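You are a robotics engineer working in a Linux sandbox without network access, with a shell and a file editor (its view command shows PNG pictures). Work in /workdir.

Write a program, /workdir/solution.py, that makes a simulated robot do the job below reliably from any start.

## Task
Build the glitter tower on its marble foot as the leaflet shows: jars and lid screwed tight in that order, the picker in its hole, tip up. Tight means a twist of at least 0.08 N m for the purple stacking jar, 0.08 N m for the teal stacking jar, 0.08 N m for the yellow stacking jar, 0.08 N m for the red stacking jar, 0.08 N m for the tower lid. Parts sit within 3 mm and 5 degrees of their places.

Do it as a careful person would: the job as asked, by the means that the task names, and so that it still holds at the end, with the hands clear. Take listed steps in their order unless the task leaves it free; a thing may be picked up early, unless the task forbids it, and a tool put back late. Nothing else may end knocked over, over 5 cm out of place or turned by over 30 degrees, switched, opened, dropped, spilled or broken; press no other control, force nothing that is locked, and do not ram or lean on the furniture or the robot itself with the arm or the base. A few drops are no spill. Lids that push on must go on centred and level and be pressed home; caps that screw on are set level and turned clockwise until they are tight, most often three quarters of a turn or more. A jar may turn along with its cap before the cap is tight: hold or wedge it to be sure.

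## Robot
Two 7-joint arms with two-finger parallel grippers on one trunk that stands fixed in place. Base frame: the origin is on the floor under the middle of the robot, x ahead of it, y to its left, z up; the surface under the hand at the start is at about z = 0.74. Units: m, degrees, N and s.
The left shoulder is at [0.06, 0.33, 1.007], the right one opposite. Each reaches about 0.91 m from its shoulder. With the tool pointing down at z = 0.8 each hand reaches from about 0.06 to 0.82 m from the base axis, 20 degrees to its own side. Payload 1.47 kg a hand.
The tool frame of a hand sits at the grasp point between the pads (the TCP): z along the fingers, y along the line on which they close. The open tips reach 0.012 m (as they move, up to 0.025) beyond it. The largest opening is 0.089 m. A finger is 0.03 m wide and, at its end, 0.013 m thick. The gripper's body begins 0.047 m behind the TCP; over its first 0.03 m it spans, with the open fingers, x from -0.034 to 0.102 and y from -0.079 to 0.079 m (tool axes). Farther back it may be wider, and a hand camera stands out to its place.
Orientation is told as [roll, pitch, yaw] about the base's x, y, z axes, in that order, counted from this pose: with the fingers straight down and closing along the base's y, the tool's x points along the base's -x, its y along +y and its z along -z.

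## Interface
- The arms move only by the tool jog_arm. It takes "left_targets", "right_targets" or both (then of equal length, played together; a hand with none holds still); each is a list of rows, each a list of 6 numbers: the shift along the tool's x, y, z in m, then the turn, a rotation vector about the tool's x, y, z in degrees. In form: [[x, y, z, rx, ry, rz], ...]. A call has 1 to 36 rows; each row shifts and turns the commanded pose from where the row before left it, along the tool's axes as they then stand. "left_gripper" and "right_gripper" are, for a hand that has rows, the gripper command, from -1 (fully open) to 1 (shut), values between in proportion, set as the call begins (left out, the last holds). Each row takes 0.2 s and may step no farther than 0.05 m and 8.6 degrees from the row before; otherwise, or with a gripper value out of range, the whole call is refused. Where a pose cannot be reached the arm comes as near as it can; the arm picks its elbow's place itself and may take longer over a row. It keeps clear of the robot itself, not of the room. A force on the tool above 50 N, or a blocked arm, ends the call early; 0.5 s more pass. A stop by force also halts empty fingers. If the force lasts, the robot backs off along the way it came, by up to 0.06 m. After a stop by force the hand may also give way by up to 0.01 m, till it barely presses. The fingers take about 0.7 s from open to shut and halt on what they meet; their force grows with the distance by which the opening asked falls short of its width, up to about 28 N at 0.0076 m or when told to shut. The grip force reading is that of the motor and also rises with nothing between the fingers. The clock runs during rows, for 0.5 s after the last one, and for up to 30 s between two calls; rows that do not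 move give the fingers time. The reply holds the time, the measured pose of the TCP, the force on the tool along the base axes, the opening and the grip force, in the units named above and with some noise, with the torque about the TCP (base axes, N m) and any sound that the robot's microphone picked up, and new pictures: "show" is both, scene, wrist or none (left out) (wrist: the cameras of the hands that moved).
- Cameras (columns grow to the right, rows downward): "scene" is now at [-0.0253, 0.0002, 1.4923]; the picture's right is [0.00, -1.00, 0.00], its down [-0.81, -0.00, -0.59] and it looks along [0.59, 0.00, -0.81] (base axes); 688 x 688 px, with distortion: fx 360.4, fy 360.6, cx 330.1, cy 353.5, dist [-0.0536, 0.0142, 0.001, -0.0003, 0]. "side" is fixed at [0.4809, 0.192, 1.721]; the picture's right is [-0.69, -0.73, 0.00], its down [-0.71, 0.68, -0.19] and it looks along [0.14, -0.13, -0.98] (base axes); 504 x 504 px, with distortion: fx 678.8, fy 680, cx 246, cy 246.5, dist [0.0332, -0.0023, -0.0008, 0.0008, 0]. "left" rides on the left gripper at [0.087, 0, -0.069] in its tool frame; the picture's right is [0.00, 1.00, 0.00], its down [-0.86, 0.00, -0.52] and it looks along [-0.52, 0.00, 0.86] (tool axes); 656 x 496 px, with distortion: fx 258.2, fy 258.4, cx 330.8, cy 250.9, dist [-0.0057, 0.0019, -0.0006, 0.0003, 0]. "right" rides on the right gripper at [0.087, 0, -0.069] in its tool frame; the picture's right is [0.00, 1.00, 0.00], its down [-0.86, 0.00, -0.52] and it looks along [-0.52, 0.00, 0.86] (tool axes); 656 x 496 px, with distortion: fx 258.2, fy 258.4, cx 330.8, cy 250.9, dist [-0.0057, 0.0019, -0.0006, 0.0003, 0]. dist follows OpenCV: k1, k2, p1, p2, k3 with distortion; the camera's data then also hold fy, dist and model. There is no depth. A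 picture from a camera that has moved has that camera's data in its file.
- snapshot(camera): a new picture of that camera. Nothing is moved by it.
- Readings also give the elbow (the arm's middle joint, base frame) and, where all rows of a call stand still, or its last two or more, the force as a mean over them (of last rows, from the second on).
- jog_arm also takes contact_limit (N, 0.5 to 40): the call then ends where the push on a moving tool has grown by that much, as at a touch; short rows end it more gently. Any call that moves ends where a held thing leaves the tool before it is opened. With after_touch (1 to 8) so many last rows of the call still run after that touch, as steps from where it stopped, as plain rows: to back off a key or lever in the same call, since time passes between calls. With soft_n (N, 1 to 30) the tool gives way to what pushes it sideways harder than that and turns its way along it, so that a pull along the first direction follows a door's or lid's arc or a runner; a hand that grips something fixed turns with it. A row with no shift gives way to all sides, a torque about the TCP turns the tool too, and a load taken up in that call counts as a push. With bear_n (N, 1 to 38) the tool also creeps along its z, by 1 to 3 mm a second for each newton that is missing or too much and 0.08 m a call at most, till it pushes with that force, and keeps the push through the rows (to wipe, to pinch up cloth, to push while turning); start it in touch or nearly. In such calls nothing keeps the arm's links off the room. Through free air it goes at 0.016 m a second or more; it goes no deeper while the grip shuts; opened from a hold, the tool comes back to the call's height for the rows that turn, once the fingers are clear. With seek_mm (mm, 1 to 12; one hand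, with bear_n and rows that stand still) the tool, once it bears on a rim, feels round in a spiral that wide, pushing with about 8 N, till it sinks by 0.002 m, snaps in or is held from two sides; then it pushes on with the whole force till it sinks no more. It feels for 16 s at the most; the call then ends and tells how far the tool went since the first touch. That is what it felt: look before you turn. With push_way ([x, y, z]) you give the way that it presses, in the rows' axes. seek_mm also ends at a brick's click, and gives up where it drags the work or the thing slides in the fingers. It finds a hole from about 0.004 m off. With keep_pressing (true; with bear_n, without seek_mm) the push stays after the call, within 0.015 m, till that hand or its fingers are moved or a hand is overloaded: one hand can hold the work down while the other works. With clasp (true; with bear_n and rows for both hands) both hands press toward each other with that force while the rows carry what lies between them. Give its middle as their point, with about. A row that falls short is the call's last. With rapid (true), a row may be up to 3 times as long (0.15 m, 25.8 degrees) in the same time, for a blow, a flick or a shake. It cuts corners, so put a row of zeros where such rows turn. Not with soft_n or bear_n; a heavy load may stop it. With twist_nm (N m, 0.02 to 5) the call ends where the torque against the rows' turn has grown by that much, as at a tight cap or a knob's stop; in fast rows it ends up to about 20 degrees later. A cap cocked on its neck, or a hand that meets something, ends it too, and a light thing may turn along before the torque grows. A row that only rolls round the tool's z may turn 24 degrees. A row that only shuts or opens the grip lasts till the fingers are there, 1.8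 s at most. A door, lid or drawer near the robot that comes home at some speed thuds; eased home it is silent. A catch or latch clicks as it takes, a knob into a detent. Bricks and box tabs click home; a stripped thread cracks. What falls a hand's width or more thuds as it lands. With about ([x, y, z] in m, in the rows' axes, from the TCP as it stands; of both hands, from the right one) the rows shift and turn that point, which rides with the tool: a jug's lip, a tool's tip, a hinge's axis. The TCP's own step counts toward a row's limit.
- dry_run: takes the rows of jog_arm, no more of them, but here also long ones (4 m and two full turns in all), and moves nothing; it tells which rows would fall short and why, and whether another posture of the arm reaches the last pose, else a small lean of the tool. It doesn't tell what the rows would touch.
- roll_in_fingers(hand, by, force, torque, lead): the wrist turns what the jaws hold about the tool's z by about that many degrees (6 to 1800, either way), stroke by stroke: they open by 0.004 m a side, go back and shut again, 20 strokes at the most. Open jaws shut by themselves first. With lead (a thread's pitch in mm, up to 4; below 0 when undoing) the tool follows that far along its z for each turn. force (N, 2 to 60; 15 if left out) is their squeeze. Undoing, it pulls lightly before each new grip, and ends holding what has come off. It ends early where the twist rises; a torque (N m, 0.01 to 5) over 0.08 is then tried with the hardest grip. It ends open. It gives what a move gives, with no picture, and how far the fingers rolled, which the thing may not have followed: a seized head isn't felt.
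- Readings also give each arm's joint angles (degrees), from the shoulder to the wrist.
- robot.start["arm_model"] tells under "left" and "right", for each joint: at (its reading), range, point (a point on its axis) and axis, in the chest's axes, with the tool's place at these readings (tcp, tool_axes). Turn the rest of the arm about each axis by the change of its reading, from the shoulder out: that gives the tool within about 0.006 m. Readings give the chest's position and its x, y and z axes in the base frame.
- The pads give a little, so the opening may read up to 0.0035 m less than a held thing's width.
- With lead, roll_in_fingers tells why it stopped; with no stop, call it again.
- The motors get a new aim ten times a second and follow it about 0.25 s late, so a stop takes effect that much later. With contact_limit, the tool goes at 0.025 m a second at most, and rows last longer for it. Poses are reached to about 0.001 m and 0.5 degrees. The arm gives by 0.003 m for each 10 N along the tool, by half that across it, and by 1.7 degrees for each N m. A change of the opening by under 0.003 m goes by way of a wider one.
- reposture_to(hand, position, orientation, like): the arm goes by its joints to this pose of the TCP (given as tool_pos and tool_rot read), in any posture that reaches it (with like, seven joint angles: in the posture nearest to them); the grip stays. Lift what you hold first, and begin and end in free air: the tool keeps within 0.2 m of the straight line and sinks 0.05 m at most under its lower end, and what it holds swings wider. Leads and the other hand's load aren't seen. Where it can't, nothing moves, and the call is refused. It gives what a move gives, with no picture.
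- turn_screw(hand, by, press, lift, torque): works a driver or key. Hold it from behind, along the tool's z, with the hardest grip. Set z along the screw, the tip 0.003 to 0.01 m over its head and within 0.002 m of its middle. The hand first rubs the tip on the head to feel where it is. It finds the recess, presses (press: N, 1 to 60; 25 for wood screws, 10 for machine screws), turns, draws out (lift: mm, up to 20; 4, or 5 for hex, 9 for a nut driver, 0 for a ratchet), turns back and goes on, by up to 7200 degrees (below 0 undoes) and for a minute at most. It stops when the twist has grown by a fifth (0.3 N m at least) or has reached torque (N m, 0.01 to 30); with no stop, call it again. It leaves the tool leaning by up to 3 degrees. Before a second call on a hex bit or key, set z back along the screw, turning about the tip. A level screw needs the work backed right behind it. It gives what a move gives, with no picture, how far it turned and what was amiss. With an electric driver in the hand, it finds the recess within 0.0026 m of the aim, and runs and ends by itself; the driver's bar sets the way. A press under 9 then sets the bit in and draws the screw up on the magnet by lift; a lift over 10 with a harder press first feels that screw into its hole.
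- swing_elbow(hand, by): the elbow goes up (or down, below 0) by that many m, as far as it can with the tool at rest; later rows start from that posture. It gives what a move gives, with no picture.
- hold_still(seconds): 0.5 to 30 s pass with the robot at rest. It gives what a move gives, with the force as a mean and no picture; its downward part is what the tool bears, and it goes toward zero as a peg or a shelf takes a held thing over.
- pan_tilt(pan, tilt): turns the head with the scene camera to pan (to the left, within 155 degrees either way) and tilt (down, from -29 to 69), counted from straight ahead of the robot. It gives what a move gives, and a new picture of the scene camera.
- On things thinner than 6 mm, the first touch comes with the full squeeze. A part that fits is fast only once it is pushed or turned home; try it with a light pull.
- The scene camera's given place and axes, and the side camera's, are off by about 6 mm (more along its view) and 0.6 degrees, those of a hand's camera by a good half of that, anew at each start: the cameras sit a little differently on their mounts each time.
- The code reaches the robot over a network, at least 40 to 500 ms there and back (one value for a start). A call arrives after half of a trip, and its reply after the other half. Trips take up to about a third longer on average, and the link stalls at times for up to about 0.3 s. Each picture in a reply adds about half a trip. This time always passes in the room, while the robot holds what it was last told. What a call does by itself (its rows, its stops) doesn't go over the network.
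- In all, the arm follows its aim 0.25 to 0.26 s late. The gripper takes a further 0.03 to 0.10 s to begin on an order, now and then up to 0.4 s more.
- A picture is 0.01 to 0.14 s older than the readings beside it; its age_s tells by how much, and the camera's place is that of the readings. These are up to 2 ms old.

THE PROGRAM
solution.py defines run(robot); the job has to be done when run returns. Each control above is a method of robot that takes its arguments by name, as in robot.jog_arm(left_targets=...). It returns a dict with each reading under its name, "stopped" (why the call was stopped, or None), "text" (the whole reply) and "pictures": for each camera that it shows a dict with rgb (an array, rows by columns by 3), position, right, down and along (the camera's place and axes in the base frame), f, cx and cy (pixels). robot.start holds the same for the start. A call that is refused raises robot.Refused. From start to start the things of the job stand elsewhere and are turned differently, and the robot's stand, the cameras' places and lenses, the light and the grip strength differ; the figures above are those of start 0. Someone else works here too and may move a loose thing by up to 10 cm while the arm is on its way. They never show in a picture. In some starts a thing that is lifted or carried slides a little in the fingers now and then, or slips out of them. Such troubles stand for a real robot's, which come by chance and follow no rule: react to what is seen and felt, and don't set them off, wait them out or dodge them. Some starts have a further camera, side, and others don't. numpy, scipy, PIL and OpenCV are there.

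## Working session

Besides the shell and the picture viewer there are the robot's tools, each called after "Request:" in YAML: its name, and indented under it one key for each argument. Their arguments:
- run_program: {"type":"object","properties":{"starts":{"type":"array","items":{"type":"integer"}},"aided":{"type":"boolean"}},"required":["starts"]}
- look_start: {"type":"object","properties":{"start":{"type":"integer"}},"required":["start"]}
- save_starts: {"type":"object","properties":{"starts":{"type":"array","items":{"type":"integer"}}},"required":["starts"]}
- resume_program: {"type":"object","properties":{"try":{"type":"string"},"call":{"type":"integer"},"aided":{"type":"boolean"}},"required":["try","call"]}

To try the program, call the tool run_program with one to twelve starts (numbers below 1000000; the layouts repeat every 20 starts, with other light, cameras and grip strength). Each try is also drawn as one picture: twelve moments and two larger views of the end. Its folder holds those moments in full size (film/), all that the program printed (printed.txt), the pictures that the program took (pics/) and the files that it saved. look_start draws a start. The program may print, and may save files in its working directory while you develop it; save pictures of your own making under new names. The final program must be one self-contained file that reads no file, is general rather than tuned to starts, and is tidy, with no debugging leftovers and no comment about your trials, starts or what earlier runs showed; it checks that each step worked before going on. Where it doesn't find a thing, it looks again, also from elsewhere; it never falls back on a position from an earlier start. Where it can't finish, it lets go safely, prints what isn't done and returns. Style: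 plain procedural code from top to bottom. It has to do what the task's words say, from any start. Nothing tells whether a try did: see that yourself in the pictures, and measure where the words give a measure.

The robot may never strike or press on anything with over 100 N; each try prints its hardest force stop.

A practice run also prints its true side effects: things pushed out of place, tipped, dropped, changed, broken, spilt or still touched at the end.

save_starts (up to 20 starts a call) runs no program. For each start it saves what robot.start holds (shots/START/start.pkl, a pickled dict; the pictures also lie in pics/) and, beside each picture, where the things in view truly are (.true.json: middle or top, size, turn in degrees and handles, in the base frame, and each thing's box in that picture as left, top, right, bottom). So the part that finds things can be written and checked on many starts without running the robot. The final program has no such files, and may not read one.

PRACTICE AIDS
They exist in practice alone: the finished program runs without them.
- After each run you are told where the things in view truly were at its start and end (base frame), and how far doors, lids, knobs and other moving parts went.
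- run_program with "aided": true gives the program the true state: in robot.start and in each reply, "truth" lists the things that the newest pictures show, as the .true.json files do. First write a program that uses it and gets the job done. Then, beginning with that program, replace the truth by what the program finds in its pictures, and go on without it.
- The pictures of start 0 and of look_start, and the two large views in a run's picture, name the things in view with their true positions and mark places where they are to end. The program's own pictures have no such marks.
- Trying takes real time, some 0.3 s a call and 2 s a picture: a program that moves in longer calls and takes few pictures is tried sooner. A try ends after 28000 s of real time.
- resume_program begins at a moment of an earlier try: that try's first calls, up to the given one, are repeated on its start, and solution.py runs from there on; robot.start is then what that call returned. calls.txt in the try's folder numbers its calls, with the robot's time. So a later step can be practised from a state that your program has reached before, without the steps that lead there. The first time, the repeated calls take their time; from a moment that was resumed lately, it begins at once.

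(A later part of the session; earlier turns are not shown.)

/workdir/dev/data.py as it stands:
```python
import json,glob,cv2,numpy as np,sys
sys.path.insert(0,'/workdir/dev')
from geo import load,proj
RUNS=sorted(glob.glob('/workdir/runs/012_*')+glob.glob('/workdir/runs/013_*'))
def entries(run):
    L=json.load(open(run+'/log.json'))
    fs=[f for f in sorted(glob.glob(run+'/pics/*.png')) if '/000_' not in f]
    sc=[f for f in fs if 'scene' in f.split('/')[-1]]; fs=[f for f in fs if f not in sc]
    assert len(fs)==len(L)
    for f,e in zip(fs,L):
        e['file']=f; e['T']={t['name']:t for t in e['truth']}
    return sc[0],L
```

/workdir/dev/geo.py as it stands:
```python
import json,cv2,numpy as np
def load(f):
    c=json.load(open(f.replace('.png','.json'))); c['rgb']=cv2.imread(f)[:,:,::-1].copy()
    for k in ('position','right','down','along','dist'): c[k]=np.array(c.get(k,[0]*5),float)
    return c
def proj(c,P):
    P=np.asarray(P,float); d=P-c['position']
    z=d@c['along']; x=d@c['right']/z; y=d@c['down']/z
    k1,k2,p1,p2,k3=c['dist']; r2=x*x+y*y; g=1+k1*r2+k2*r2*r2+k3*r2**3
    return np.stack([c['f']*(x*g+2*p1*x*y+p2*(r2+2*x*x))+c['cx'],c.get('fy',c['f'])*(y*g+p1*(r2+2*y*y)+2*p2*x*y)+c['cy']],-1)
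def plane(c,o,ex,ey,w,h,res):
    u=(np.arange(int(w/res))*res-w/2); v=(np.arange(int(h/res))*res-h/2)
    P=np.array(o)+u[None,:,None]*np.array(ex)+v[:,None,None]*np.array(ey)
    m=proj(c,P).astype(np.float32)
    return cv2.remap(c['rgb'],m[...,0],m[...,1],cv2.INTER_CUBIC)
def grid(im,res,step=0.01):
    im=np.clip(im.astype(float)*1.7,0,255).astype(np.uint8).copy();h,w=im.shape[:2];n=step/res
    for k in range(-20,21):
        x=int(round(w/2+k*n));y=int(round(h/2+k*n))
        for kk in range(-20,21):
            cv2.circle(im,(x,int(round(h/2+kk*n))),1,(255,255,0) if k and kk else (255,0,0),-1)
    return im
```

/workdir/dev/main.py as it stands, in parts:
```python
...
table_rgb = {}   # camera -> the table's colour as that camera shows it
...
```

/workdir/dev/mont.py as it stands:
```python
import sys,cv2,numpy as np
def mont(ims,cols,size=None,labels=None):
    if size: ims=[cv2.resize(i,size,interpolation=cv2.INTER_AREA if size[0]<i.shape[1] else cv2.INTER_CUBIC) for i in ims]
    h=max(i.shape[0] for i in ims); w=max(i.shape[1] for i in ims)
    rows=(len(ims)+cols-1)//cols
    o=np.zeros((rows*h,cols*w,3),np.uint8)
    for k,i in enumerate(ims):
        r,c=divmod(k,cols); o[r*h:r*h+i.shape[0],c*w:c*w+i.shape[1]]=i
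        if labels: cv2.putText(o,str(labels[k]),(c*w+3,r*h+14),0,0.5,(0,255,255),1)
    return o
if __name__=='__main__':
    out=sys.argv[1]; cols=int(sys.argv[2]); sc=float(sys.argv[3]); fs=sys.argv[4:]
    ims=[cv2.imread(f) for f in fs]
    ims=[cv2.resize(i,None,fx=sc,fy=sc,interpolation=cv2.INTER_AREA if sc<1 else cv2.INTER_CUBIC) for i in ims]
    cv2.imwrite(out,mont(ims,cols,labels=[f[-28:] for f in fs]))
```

```bash
cd /workdir/dev && cat > t9.py <<'EOF'
from data import *
import main as m,time
from mont import mont
ims=[];lab=[]
for s,k,what in [('33',3,'foot'),('23',0,'foot'),('30',0,'foot'),('30',3,'foot'),('t5',7,'foot'),('27',7,'foot'),('22',8,'foot'),('26',8,'foot'),('22',10,'picker'),('30',2,'picker'),('21',2,'picker'),('21',0,'picker')]:
    run=[r for r in RUNS if r.endswith(s)][0]
    m.table_rgb.clear(); sc,L=entries(run)
    E=[(sc,'scene')]+[(e['file'],e['hand']) for e in L[:8]+L[-2:]]
    f,h=E[k]; im=cv2.imread(f)
    if h=='scene': im=im[150:398+50,180:508+60]
    ims.append(im); lab.append(s+' '+str(k)+what)
cv2.imwrite('/workdir/v/a.png',mont(ims,4,(492,372),lab))
EOF
python3 t9.py
```

```text
(no output)
```

View /workdir/v/a.png

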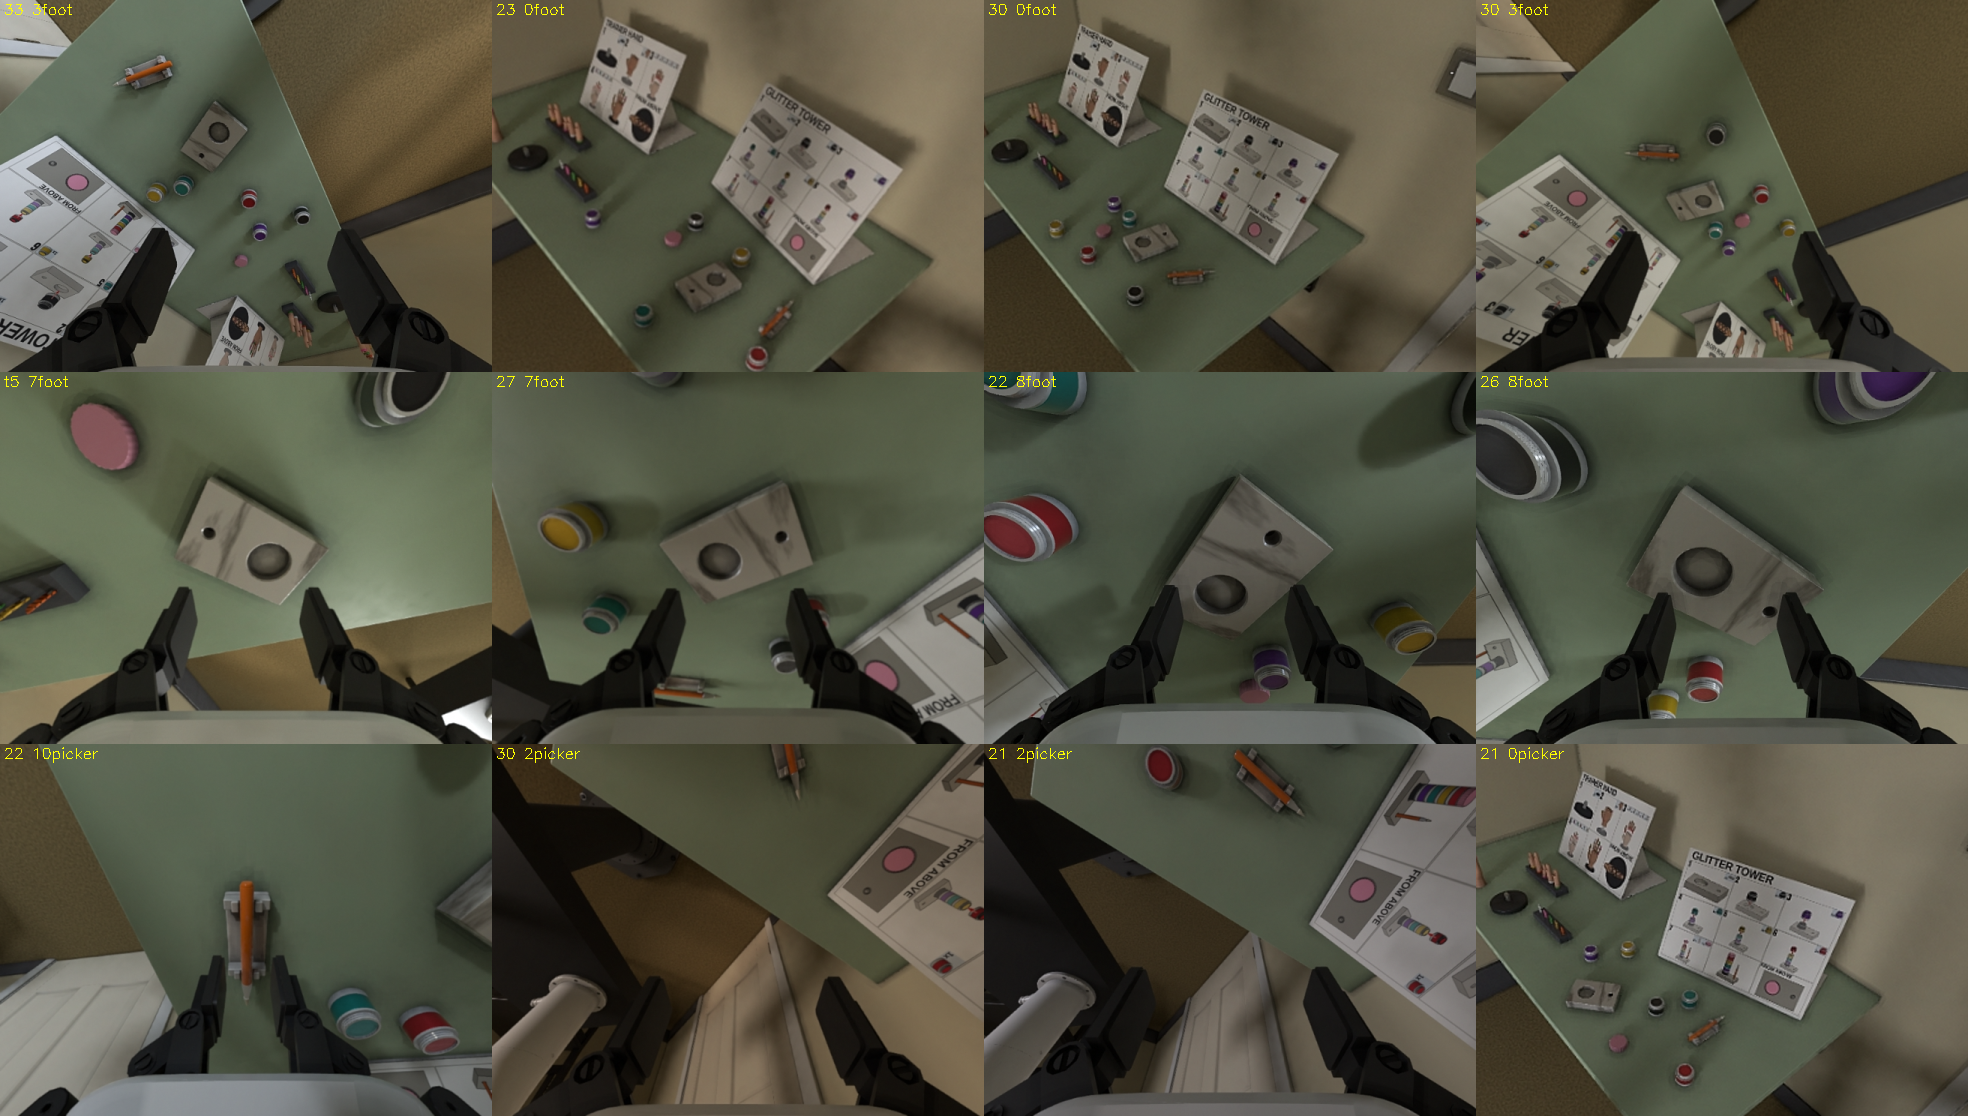

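```bash
cd /workdir; wc -l dev/*.py; cat dev/main.py | head -420
```

```text
   38 dev/col.py
   55 dev/collect.py
   12 dev/data.py
   78 dev/debug.py
   22 dev/geo.py
   20 dev/kin.py
   11 dev/lay.py
   64 dev/lib0.py
  843 dev/main.py
   15 dev/mont.py
   18 dev/t1.py
   14 dev/t2.py
   29 dev/t3.py
   22 dev/t4.py
   20 dev/t5.py
   11 dev/t6.py
   14 dev/t7.py
   16 dev/t8.py
   12 dev/t9.py
  177 dev/vis.py
 1491 total
"""Build the glitter tower: black jar into the foot's socket, four jars and the lid screwed on, picker tip up in its hole.

Poses are [x, y, z, roll, pitch, yaw] in the base frame (m, degrees). A part's place is [x, y, angle in radians].
"""
import cv2
import numpy as np
from scipy.optimize import least_squares
from scipy.spatial.transform import Rotation

# ---------------------------------------------------------------- the things of the job
TABLE = 0.74
AREA = (0.2, 1.1, -0.5, 0.6)
STACK = ["black", "purple", "teal", "yellow", "red", "lid"]
RADIUS, GLITTER_RADIUS, JAR_HEIGHT, LID_HEIGHT, NECK = 0.020, 0.014, 0.032, 0.014, 0.006
FOOT_HALF, FOOT_TOP, SOCKET_FLOOR = np.array([0.06, 0.04]), TABLE + 0.022, TABLE + 0.013
SOCKET_X, SOCKET_RADIUS, HOLE_X, HOLE_RADIUS = -0.020, 0.0215, 0.042, 0.0055
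SHAFT, PICKER_RADIUS, REST_HEIGHT = 0.088, 0.0045, 0.014
# hue and its tolerance (degrees), least and greatest saturation
HUES = {"purple": (58, 24, 0.35, 9), "teal": (182, 24, 0.3, 9), "yellow": (-81, 14, 0.5, 9),
        "red": (3, 14, 0.6, 9), "lid": (19, 20, 0.2, 0.7), "picker": (-54, 16, 0.55, 9)}

# ---------------------------------------------------------------- the robot
SHOULDER = {"left": np.array([0.06, 0.33, 1.007]), "right": np.array([0.06, -0.33, 1.007])}
SIDE = {"left": 1, "right": -1}
FULL_OPENING, JAR_OPENING, PICKER_OPENING = 0.089, 0.058, 0.03
PARK = {"left": [0.25, 0.45, 1.08, 0, 0, 200], "right": [0.22, -0.45, 1.08, 0, 0, -200]}
STILL = [[0.0] * 6]

robot = None
state = {}       # the newest readings
parts = {}       # name -> place, of the foot and of all that still lies loose
built = []       # what stands on the foot, from the bottom up
mounts = {}      # camera -> correction of its given place and axes
table_rgb = {}   # camera -> the table's colour as that camera shows it
maps = {}        # "table": where bare table has been seen; "room": distance to anything unknown


class Stuck(Exception):
    """A step failed in every way that was tried."""


# ---------------------------------------------------------------- small geometry
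def unit(angle):
    return np.stack([np.cos(angle), np.sin(angle)], -1)


def lift(xy, z):
    xy = np.asarray(xy, float)
    return np.concatenate([xy, np.broadcast_to(z, xy.shape[:-1])[..., None]], -1)


def wrap(degrees):
    return (degrees + 180) % 360 - 180


def ramp(value, zero, one):
    return np.clip((value - zero) / (one - zero), 0, 1)


def gap(a, b):
    return float(np.hypot(a[0] - b[0], a[1] - b[1]))


def grid(area, step):
    return np.stack(np.meshgrid(np.arange(area[0], area[1], step), np.arange(area[2], area[3], step), indexing="ij"), -1)


def turned(points, angle):
    return points @ np.array([[np.cos(angle), np.sin(angle)], [-np.sin(angle), np.cos(angle)]])


def box_distance(points, half):
    beyond = np.abs(points) - half
    return np.linalg.norm(np.maximum(beyond, 0), axis=-1) + np.minimum(beyond.max(-1), 0)


def on_foot(x):
    return parts["foot"][:2] + x * unit(parts["foot"][2])


def seat(level):
    return SOCKET_FLOOR + level * (JAR_HEIGHT - NECK)


def height(name):
    return LID_HEIGHT if name == "lid" else JAR_HEIGHT


def tower_top(count):
    return seat(count - 1) + height(STACK[count - 1]) if count else FOOT_TOP


CIRCLE = unit(np.arange(48) * np.pi / 24)


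# ---------------------------------------------------------------- pictures
def camera_frame(view):
    fix = mounts.get(view["camera"], np.zeros(6))
    return view["place"] + view["axes"] @ fix[:3], view["axes"] @ Rotation.from_rotvec(fix[3:]).as_matrix()


def sample(view, image, points, outside=0.0):
    """The image's values where the view shows a two-dimensional array of points."""
    place, axes = camera_frame(view)
    local = (points - place) @ axes
    depth = np.maximum(local[..., 2], 1e-3)
    x, y = local[..., 0] / depth, local[..., 1] / depth
    r2 = x * x + y * y
    k1, k2, p1, p2, k3 = view["dist"]
    gain = 1 + r2 * (k1 + r2 * (k2 + r2 * k3))
    u = view["f"] * (x * gain + 2 * p1 * x * y + p2 * (r2 + 2 * x * x)) + view["cx"] - 0.5
    v = view["fy"] * (y * gain + 2 * p2 * x * y + p1 * (r2 + 2 * y * y)) + view["cy"] - 0.5
    u, v = (np.where(r2 < 3, w, -9).astype(np.float32) for w in (u, v))
    return cv2.remap(image, u, v, cv2.INTER_LINEAR, borderValue=(outside,) * 3)


def make_view(camera, picture):
    """A picture with its camera data and its colours, counted from the table's green so that light and cast drop out."""
    rgb = np.asarray(picture["rgb"], np.float32)
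    if camera != "scene":
        rgb = rgb[:int(0.85 * len(rgb))]  # the gripper's body fills the rest
    view = {"camera": camera, "place": np.array(picture["position"], float),
            "axes": np.array([picture["right"], picture["down"], picture["along"]], float).T,
            "f": picture["f"], "fy": picture.get("fy", picture["f"]), "cx": picture["cx"], "cy": picture["cy"],
            "dist": picture.get("dist", [0] * 5)}
    smooth = cv2.GaussianBlur(rgb, (0, 0), 0.8) + 4
    if camera not in table_rgb:
        seen = sample(view, smooth, lift(grid((0.42, 0.75, -0.12, 0.25), 0.004), TABLE)).reshape(-1, 3)
        seen = seen[seen.min(1) > 30]
        tint = np.log(seen[:, [0, 2]] / seen[:, [1]])
        votes = cv2.GaussianBlur(np.histogram2d(*tint.T, 60, [[-0.6, 0.6]] * 2)[0], (0, 0), 1)
        peak = np.array(np.unravel_index(votes.argmax(), votes.shape)) * 0.02 - 0.59
        table_rgb[camera] = np.median(seen[np.linalg.norm(tint - peak, axis=1) < 0.06], axis=0)
    log = np.log(smooth / table_rgb[camera])
    red, blue, light = log[..., 0] - log[..., 1], log[..., 2] - log[..., 1], log.mean(2)
    view["colour"] = np.dstack([red, blue, light])
    view["hue"], view["saturation"] = np.degrees(np.arctan2(blue - 0.15, red - 0.12)), np.hypot(red - 0.12, blue - 0.15)
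    view["green"] = ramp(red, 0.11, 0.05) * ramp(np.hypot(red, 0.6 * blue), 0.16, 0.10) * ramp(light, -1.2, -0.9)
    view["white"] = ((rgb + 4) / table_rgb[camera] * np.float32([0.887, 1, 0.861])).min(2)
    return view


def look(camera):
    return make_view(camera, robot.snapshot(camera=camera)["pictures"][camera])


def colour_mask(view, name):
    light, saturation = view["colour"][..., 2], view["saturation"]
    if name == "black":
        return ramp(light, -0.45, -0.75) * ramp(saturation, 0.35, 0.2)
    if name == "foot":
        return ramp(light, -1.0, -0.7) * ramp(saturation, 0.25, 0.15) * (1 - view["green"])
    hue, tolerance, low, high = HUES[name]
    return (ramp(np.abs(wrap(view["hue"] - hue)), 1.2 * tolerance, 0.8 * tolerance)
            * ramp(saturation, 0.8 * low, 1.2 * low) * ramp(saturation, 1.1 * high, 0.9 * high))


def unlike(view, points, weights):
    """How far each pixel's colour is from the colour at these points."""
    own = np.median(sample(view, view["colour"], points).reshape(-1, 3), axis=0)
    return np.tanh(np.linalg.norm((view["colour"] - own) * np.float32(weights), axis=2))


def fit_outline(view, field, points, normals, top, bottom, place, window):
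    """Shift, turn and grow an upright prism's outline onto the edges where the field rises outward.

    Gives the place, the growth and the share of the outline that lies on an edge.
    """
    place, growth = np.array(place, float), 0.0
    eye = camera_frame(view)[0]
    pixel = np.linalg.norm(eye - lift(place[:2], top)) / view["f"]
    for span in np.maximum([window, window / 2, 0, 0], 2.5 * pixel):
        arm, out = turned(points, place[2]), turned(normals, place[2])
        at = place[:2] + arm + growth * out
        z = np.where(((eye[:2] - at) * out).sum(1) > 0, bottom, top)
        steps = np.arange(-span - pixel, span + pixel, pixel / 4)
        profile = sample(view, field, lift(at[:, None] + steps[:, None] * out[:, None], z[:, None]), np.nan)
        slope = np.nan_to_num(cv2.Sobel(cv2.GaussianBlur(profile, (0, 1), 2.0), cv2.CV_32F, 1, 0, ksize=1))
        best = slope[:, 2:-2].argmax(1) + 2
        before, peak, after = (slope[np.arange(len(at)), best + k] for k in (-1, 0, 1))
        found = steps[best] + np.clip(0.5 * (before - after) / np.minimum(before - 2 * peak + after, -1e-9), -1, 1) * pixel / 4
        sharp = (peak > max(0.3 * np.percentile(peak, 70), 0.004)) & (best > 2) & (best < len(steps) - 3)
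        design = np.column_stack([out, arm[:, 0] * out[:, 1] - arm[:, 1] * out[:, 0], np.ones(len(at))])
        change = np.zeros(4)
        for scale in np.geomspace(span, 0.5 * pixel, 6):
            weight = sharp / (1 + ((found - design @ change) / scale) ** 2) ** 2
            change = np.linalg.solve(design.T @ (design * weight[:, None]) + np.diag([1e-3, 1e-3, 1e-6, 1]),
                                     design.T @ (weight * found) - [0, 0, 0, growth])
        place, growth = place + change[:3], growth + change[3]
    return place, growth, np.mean(sharp & (np.abs(found - design @ change) < max(0.7 * pixel, 0.0005)))


def fit_round(view, name, xy, base, share=0.7):
    """The place and apparent growth of an upright jar (by its glitter) or lid near xy, standing at this height, or None."""
    top = base + height(name) - 0.0005
    radius = RADIUS if name == "lid" else GLITTER_RADIUS
    face = CIRCLE * radius * np.array([0.3, 0.7])[:, None, None]
    field = unlike(view, lift(xy[:2] + face, top), (2.5, 2.5, 0)) if name == "lid" else view["white"]
    bottom = base + 0.0005 if name == "lid" else top
    place, growth, good = fit_outline(view, field, CIRCLE * radius, CIRCLE, top, bottom, [*xy[:2], 0], 0.004)
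    coloured = sample(view, colour_mask(view, name), lift(place[:2] + face, top)).mean()
    return (place, growth) if min(good, coloured) >= share and abs(growth) < 0.0016 else None


def band_kernel(distance, inner, outer):
    kernel = ((distance >= inner) & (distance <= outer)).astype(np.float32)
    return kernel / kernel.sum()


def find_round(view, name, base=TABLE):
    radius = RADIUS if name == "lid" else GLITTER_RADIUS
    cells = grid(AREA, 0.002)
    mask = sample(view, colour_mask(view, name), lift(cells, base + height(name)))
    distance = np.linalg.norm(grid((-0.026, 0.027) * 2, 0.002), axis=-1) - radius
    score = cv2.filter2D(mask, -1, band_kernel(distance, -1, -0.002) - 0.8 * band_kernel(distance, 0.001, 0.004))
    peaks = np.argwhere((score == cv2.dilate(score, np.ones((9, 9)))) & (score > 0.4))
    for peak in sorted(map(tuple, peaks), key=lambda p: -score[p])[:5]:
        fit = fit_round(view, name, cells[peak], base)
        # The leaflet's drawings have no table around them.
        if fit and (base > TABLE or sample(view, view["green"], lift(fit[0][:2] + CIRCLE[None] * 0.03, TABLE)).mean() > 0.45):
            return fit[0]
    return None


def fit_foot(view, place, window=0.004):
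    """The foot's place near a guess, from the edges of its top and of the openings in it, or None."""
    along = np.linspace(-0.9, 0.9, 20)[:, None]
    sides = [(FOOT_HALF * (normal + along * normal[::-1]), np.tile(normal, (len(along), 1)))
             for normal in np.array([[1., 0], [-1, 0], [0, 1], [0, -1]])]
    sides.append(([HOLE_X, 0] + HOLE_RADIUS * CIRCLE[::3], -CIRCLE[::3]))
    if not built:
        sides.append(([SOCKET_X, 0] + SOCKET_RADIUS * CIRCLE, -CIRCLE))
    points, normals = (np.vstack(each) for each in zip(*sides))
    field = unlike(view, lift(place[:2] + turned(grid((0.008, 0.055, -0.034, 0.035), 0.004), place[2]), FOOT_TOP), (5, 2, 1.8))
    place, growth, good = fit_outline(view, field, points, normals, FOOT_TOP, FOOT_TOP, place, window)
    rings = place[:2] + HOLE_X * unit(place[2]) + CIRCLE * np.array([0.002, 0.009])[:, None, None]
    hole, around = np.median(sample(view, view["colour"], lift(rings, FOOT_TOP))[..., 2], axis=1)
    return place if good > 0.45 and abs(growth) < 0.002 and around - hole > 0.25 else None


def find_foot(view):
    cells = grid(AREA, 0.004)
    marble, green = (sample(view, image, lift(cells, FOOT_TOP)) for image in (colour_mask(view, "foot"), view["green"]))
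    guesses = []
    for angle in np.radians(np.arange(0, 180, 9)):
        distance = box_distance(turned(grid((-0.092, 0.093) * 2, 0.004), -angle), FOOT_HALF)
        score = cv2.filter2D(marble, -1, band_kernel(distance, -0.018, -0.002)) * cv2.filter2D(green, -1, band_kernel(distance, 0.002, 0.018))
        guesses.append((score.max(), *cells[np.unravel_index(score.argmax(), score.shape)], angle))
    score, x, y, angle = max(guesses)
    for flip in (0, np.pi) if score > 0.25 else ():
        place = fit_foot(view, np.array([x, y, angle + flip]), 0.009)
        if place is not None:
            return place
    return None


def find_picker(view, z):
    """The butt's place and the direction to the tip, for a picker that lies level at this height, or None."""
    cells = grid(AREA, 0.0015)
    count, labels, stats, _ = cv2.connectedComponentsWithStats((sample(view, colour_mask(view, "picker"), lift(cells, z)) > 0.5).astype(np.uint8))
    for label in np.flatnonzero((stats[:, cv2.CC_STAT_AREA] > 150) & (stats[:, cv2.CC_STAT_AREA] < 600)):
        points = cells[labels == label]
        middle = points.mean(0)
        _, spread, (along, across) = np.linalg.svd(points - middle, full_matrices=False)
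        reach = (points - middle) @ along
        length = np.ptp(reach) + 0.0015
        if not (0.075 < length < 0.1 and spread[0] > 6 * spread[1]):
            continue
        middle = middle + along * (reach.max() + reach.min()) / 2
        ends = middle + np.outer([1, -1], length / 2 + np.linspace(0.005, 0.016, 8))[..., None] * along
        beyond = sample(view, view["green"], lift(ends, z), np.nan).mean(1)
        beside = sample(view, view["green"], lift(middle + CIRCLE[None] * 0.05, z)).mean()
        if abs(beyond[0] - beyond[1]) > 0.35 and beside > 0.5:
            along = along * np.sign(beyond[1] - beyond[0])
            return np.array([*(middle - along * SHAFT / 2), np.arctan2(along[1], along[0])])
    return None


def find(view, name):
    if name == "foot":
        return find_foot(view)
    if name == "picker":
        return find_picker(view, TABLE + REST_HEIGHT + PICKER_RADIUS)
    return find_round(view, name)


def calibrate(views):
    """Correct each camera's mount so that all its sightings of the jars agree with those of the others."""
    cameras = sorted({view["camera"] for view in views})
    marks, newest, sightings = [], {}, []
    for view in views:
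        eye, axes = camera_frame(view)
        for name in STACK[:-1]:
            place = find_round(view, name)
            if place is None:
                continue
            if name not in newest or gap(place, marks[newest[name]]) > 0.04:
                newest[name] = len(marks)
                marks.append(place[:2])
            ray = (lift(place[:2], TABLE + JAR_HEIGHT - 0.0005) - eye) @ axes
            sightings.append((cameras.index(view["camera"]), newest[name], view["place"], view["axes"], ray[:2] / ray[2]))
    if len(sightings) < 8:
        raise Stuck("too few jars were seen to check the cameras")
    camera, mark, places, axes, rays = (np.array(column) for column in zip(*sightings))

    def misses(x):
        fixes, points = x[:6 * len(cameras)].reshape(-1, 6), x[6 * len(cameras):].reshape(-1, 2)
        local = np.einsum("ni,nij->nj", lift(points[mark], TABLE + JAR_HEIGHT - 0.0005) - places, axes) - fixes[camera, :3]
        local = Rotation.from_rotvec(fixes[camera, 3:]).apply(local, inverse=True)
        return np.r_[((local[:, :2] / local[:, 2:] - rays) / 0.0007).ravel(), (fixes / np.repeat([0.006, 0.012], 3)).ravel()]

    solution = least_squares(misses, np.r_[np.zeros(6 * len(cameras)), np.ravel(marks)], loss="soft_l1", x_scale=0.001).x
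    mounts.update(zip(cameras, solution[:6 * len(cameras)].reshape(-1, 6)))


# ---------------------------------------------------------------- free room
MAP_STEP = 0.005
MAP = grid(AREA, MAP_STEP)


def part_distance(name, place, xy):
    """Distance on the table's plane from points to a part (the picker with its rest)."""
    local = turned(xy - place[:2], -place[2])
    if name == "foot":
        return box_distance(local, FOOT_HALF)
    if name == "picker":
        return box_distance(local - [0.057, 0], [0.058, 0.016])
    return np.linalg.norm(local, axis=-1) - RADIUS


def update_maps(view):
    """Note the bare table in a view. What stands on it or behind it, and is no part of the job, is an obstacle."""
    table = maps.setdefault("table", np.zeros(MAP.shape[:2], np.uint8))
    table |= cv2.morphologyEx((sample(view, view["green"], lift(MAP, TABLE)) > 0.6).astype(np.uint8), cv2.MORPH_OPEN, np.ones((5, 5)))
    known = table.copy()
    for name, place in parts.items():
        known |= part_distance(name, place, MAP) < 0.025
    _, labels, stats, _ = cv2.connectedComponentsWithStats(known)
    outline = cv2.findNonZero((labels == 1 + stats[1:, cv2.CC_STAT_AREA].argmax()).astype(np.uint8))
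    behind_robot = np.int32([[[0, -40]], [[MAP.shape[1], -40]]])
    top, top_and_front = (cv2.fillConvexPoly(np.zeros_like(known), cv2.convexHull(points), 1)
                          for points in (outline, np.vstack([outline, behind_robot])))
    free = cv2.morphologyEx(known | (top_and_front - top), cv2.MORPH_CLOSE, np.ones((5, 5)))
    maps["room"] = MAP_STEP * (cv2.distanceTransform(free, cv2.DIST_L2, 5) - cv2.distanceTransform(1 - free, cv2.DIST_L2, 5))


def observe(view):
    """Update all loose parts that a view shows, and give their names."""
    found = {name: find(view, name) for name in ["foot", "picker"] + STACK if name not in built}
    found = {name: place for name, place in found.items() if place is not None}
    parts.update(found)
    update_maps(view)
    return set(found)


def gripper_points(opening):
    """Points on the fingers, their links, the body, the camera and the wrist, in the tool's frame."""
    half = opening / 2
    boxes = [(0.015, -0.015, half + 0.013, half, 0.024, 0), (0.015, -0.015, half + 0.022, half, 0, -0.02),
             (0.02, -0.02, half + 0.035, half, -0.02, -0.07), (0.036, -0.036, 0.05, 0, -0.047, -0.15),
             (0.105, 0.036, 0.03, 0, -0.047, -0.1), (0.045, -0.045, 0.045, 0, -0.15, -0.25)]
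    points = np.vstack([np.stack(np.meshgrid(*(np.linspace(a, b, 2 + int((a - b) / 0.015)) for a, b in zip(box[::2], box[1::2]))), -1).reshape(-1, 3)
                        for box in boxes])
    return np.vstack([points, points * [1, -1, 1]])


def clearance(pose, shape, ignore=None, levels=None):
    """The least distance from the gripper at a pose to the parts, a tower of so many levels and all else on the table."""
    points = pose[:3] + shape @ tool_axes(pose).T
    xy, z = points[:, :2], points[:, 2]
    cell = np.clip(np.round((xy - MAP[0, 0]) / MAP_STEP).astype(int), 0, np.array(MAP.shape[:2]) - 1)
    least = np.min(maps["room"][cell[:, 0], cell[:, 1]] + 0.4 * np.maximum(z - TABLE - 0.03, 0))  # the leaflet leans back
    solids = [(part_distance(name, place, xy), FOOT_TOP if name in ("foot", "picker") else TABLE + height(name))
              for name, place in parts.items() if name != ignore]
    if ignore != "tower":
        solids.append((np.linalg.norm(xy - on_foot(SOCKET_X), axis=1) - RADIUS, tower_top(len(built) if levels is None else levels)))
    for beside, top in solids:
        least = min(least, np.min(np.where((beside > 0) & (z > top), np.hypot(beside, z - top), np.maximum(beside, z - top))))
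    return least


# ---------------------------------------------------------------- moving
def tool_axes(pose):
    return Rotation.from_euler("xyz", pose[3:], degrees=True).as_matrix() * [-1, 1, -1]


def tool(hand):
    return np.array([*state[hand + "_tool_pos"], *state[hand + "_tool_rot"]], float)


def at_height(pose, z):
    return np.array([pose[0], pose[1], z, *pose[3:]])


def bearing(hand, xy):
    return np.degrees(np.arctan2(xy[1] - SHOULDER[hand][1], xy[0] - SHOULDER[hand][0]))


def wrist_roll(hand, pose):
    """The last joint's angle at a pose; it is zero with the hand's camera turned away from the shoulder."""
    return wrap(SIDE[hand] * (pose[5] - bearing(hand, pose)) - 175)


def stretch(hand, pose):
    """Distance from shoulder to wrist at a pose; the straight arm spans 0.649 m."""
    local = (SHOULDER[hand] - pose[:3]) @ tool_axes(pose) + [0, 0, 0.247]
    return np.hypot(np.hypot(local[0], local[1]) - 0.076, local[2])


def within_reach(hand, pose):
    pose = np.array(pose, float)
    while stretch(hand, pose) > 0.641:
        pose[:2] -= 0.002 * unit(np.radians(bearing(hand, pose)))
    return pose


def jog(hand, rows, opening=None, **options):
    """Play rows, in as many calls as they need; gives why they were stopped, or None."""
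    if opening is not None:
        options[hand + "_gripper"] = 1 - 2 * opening / FULL_OPENING
```

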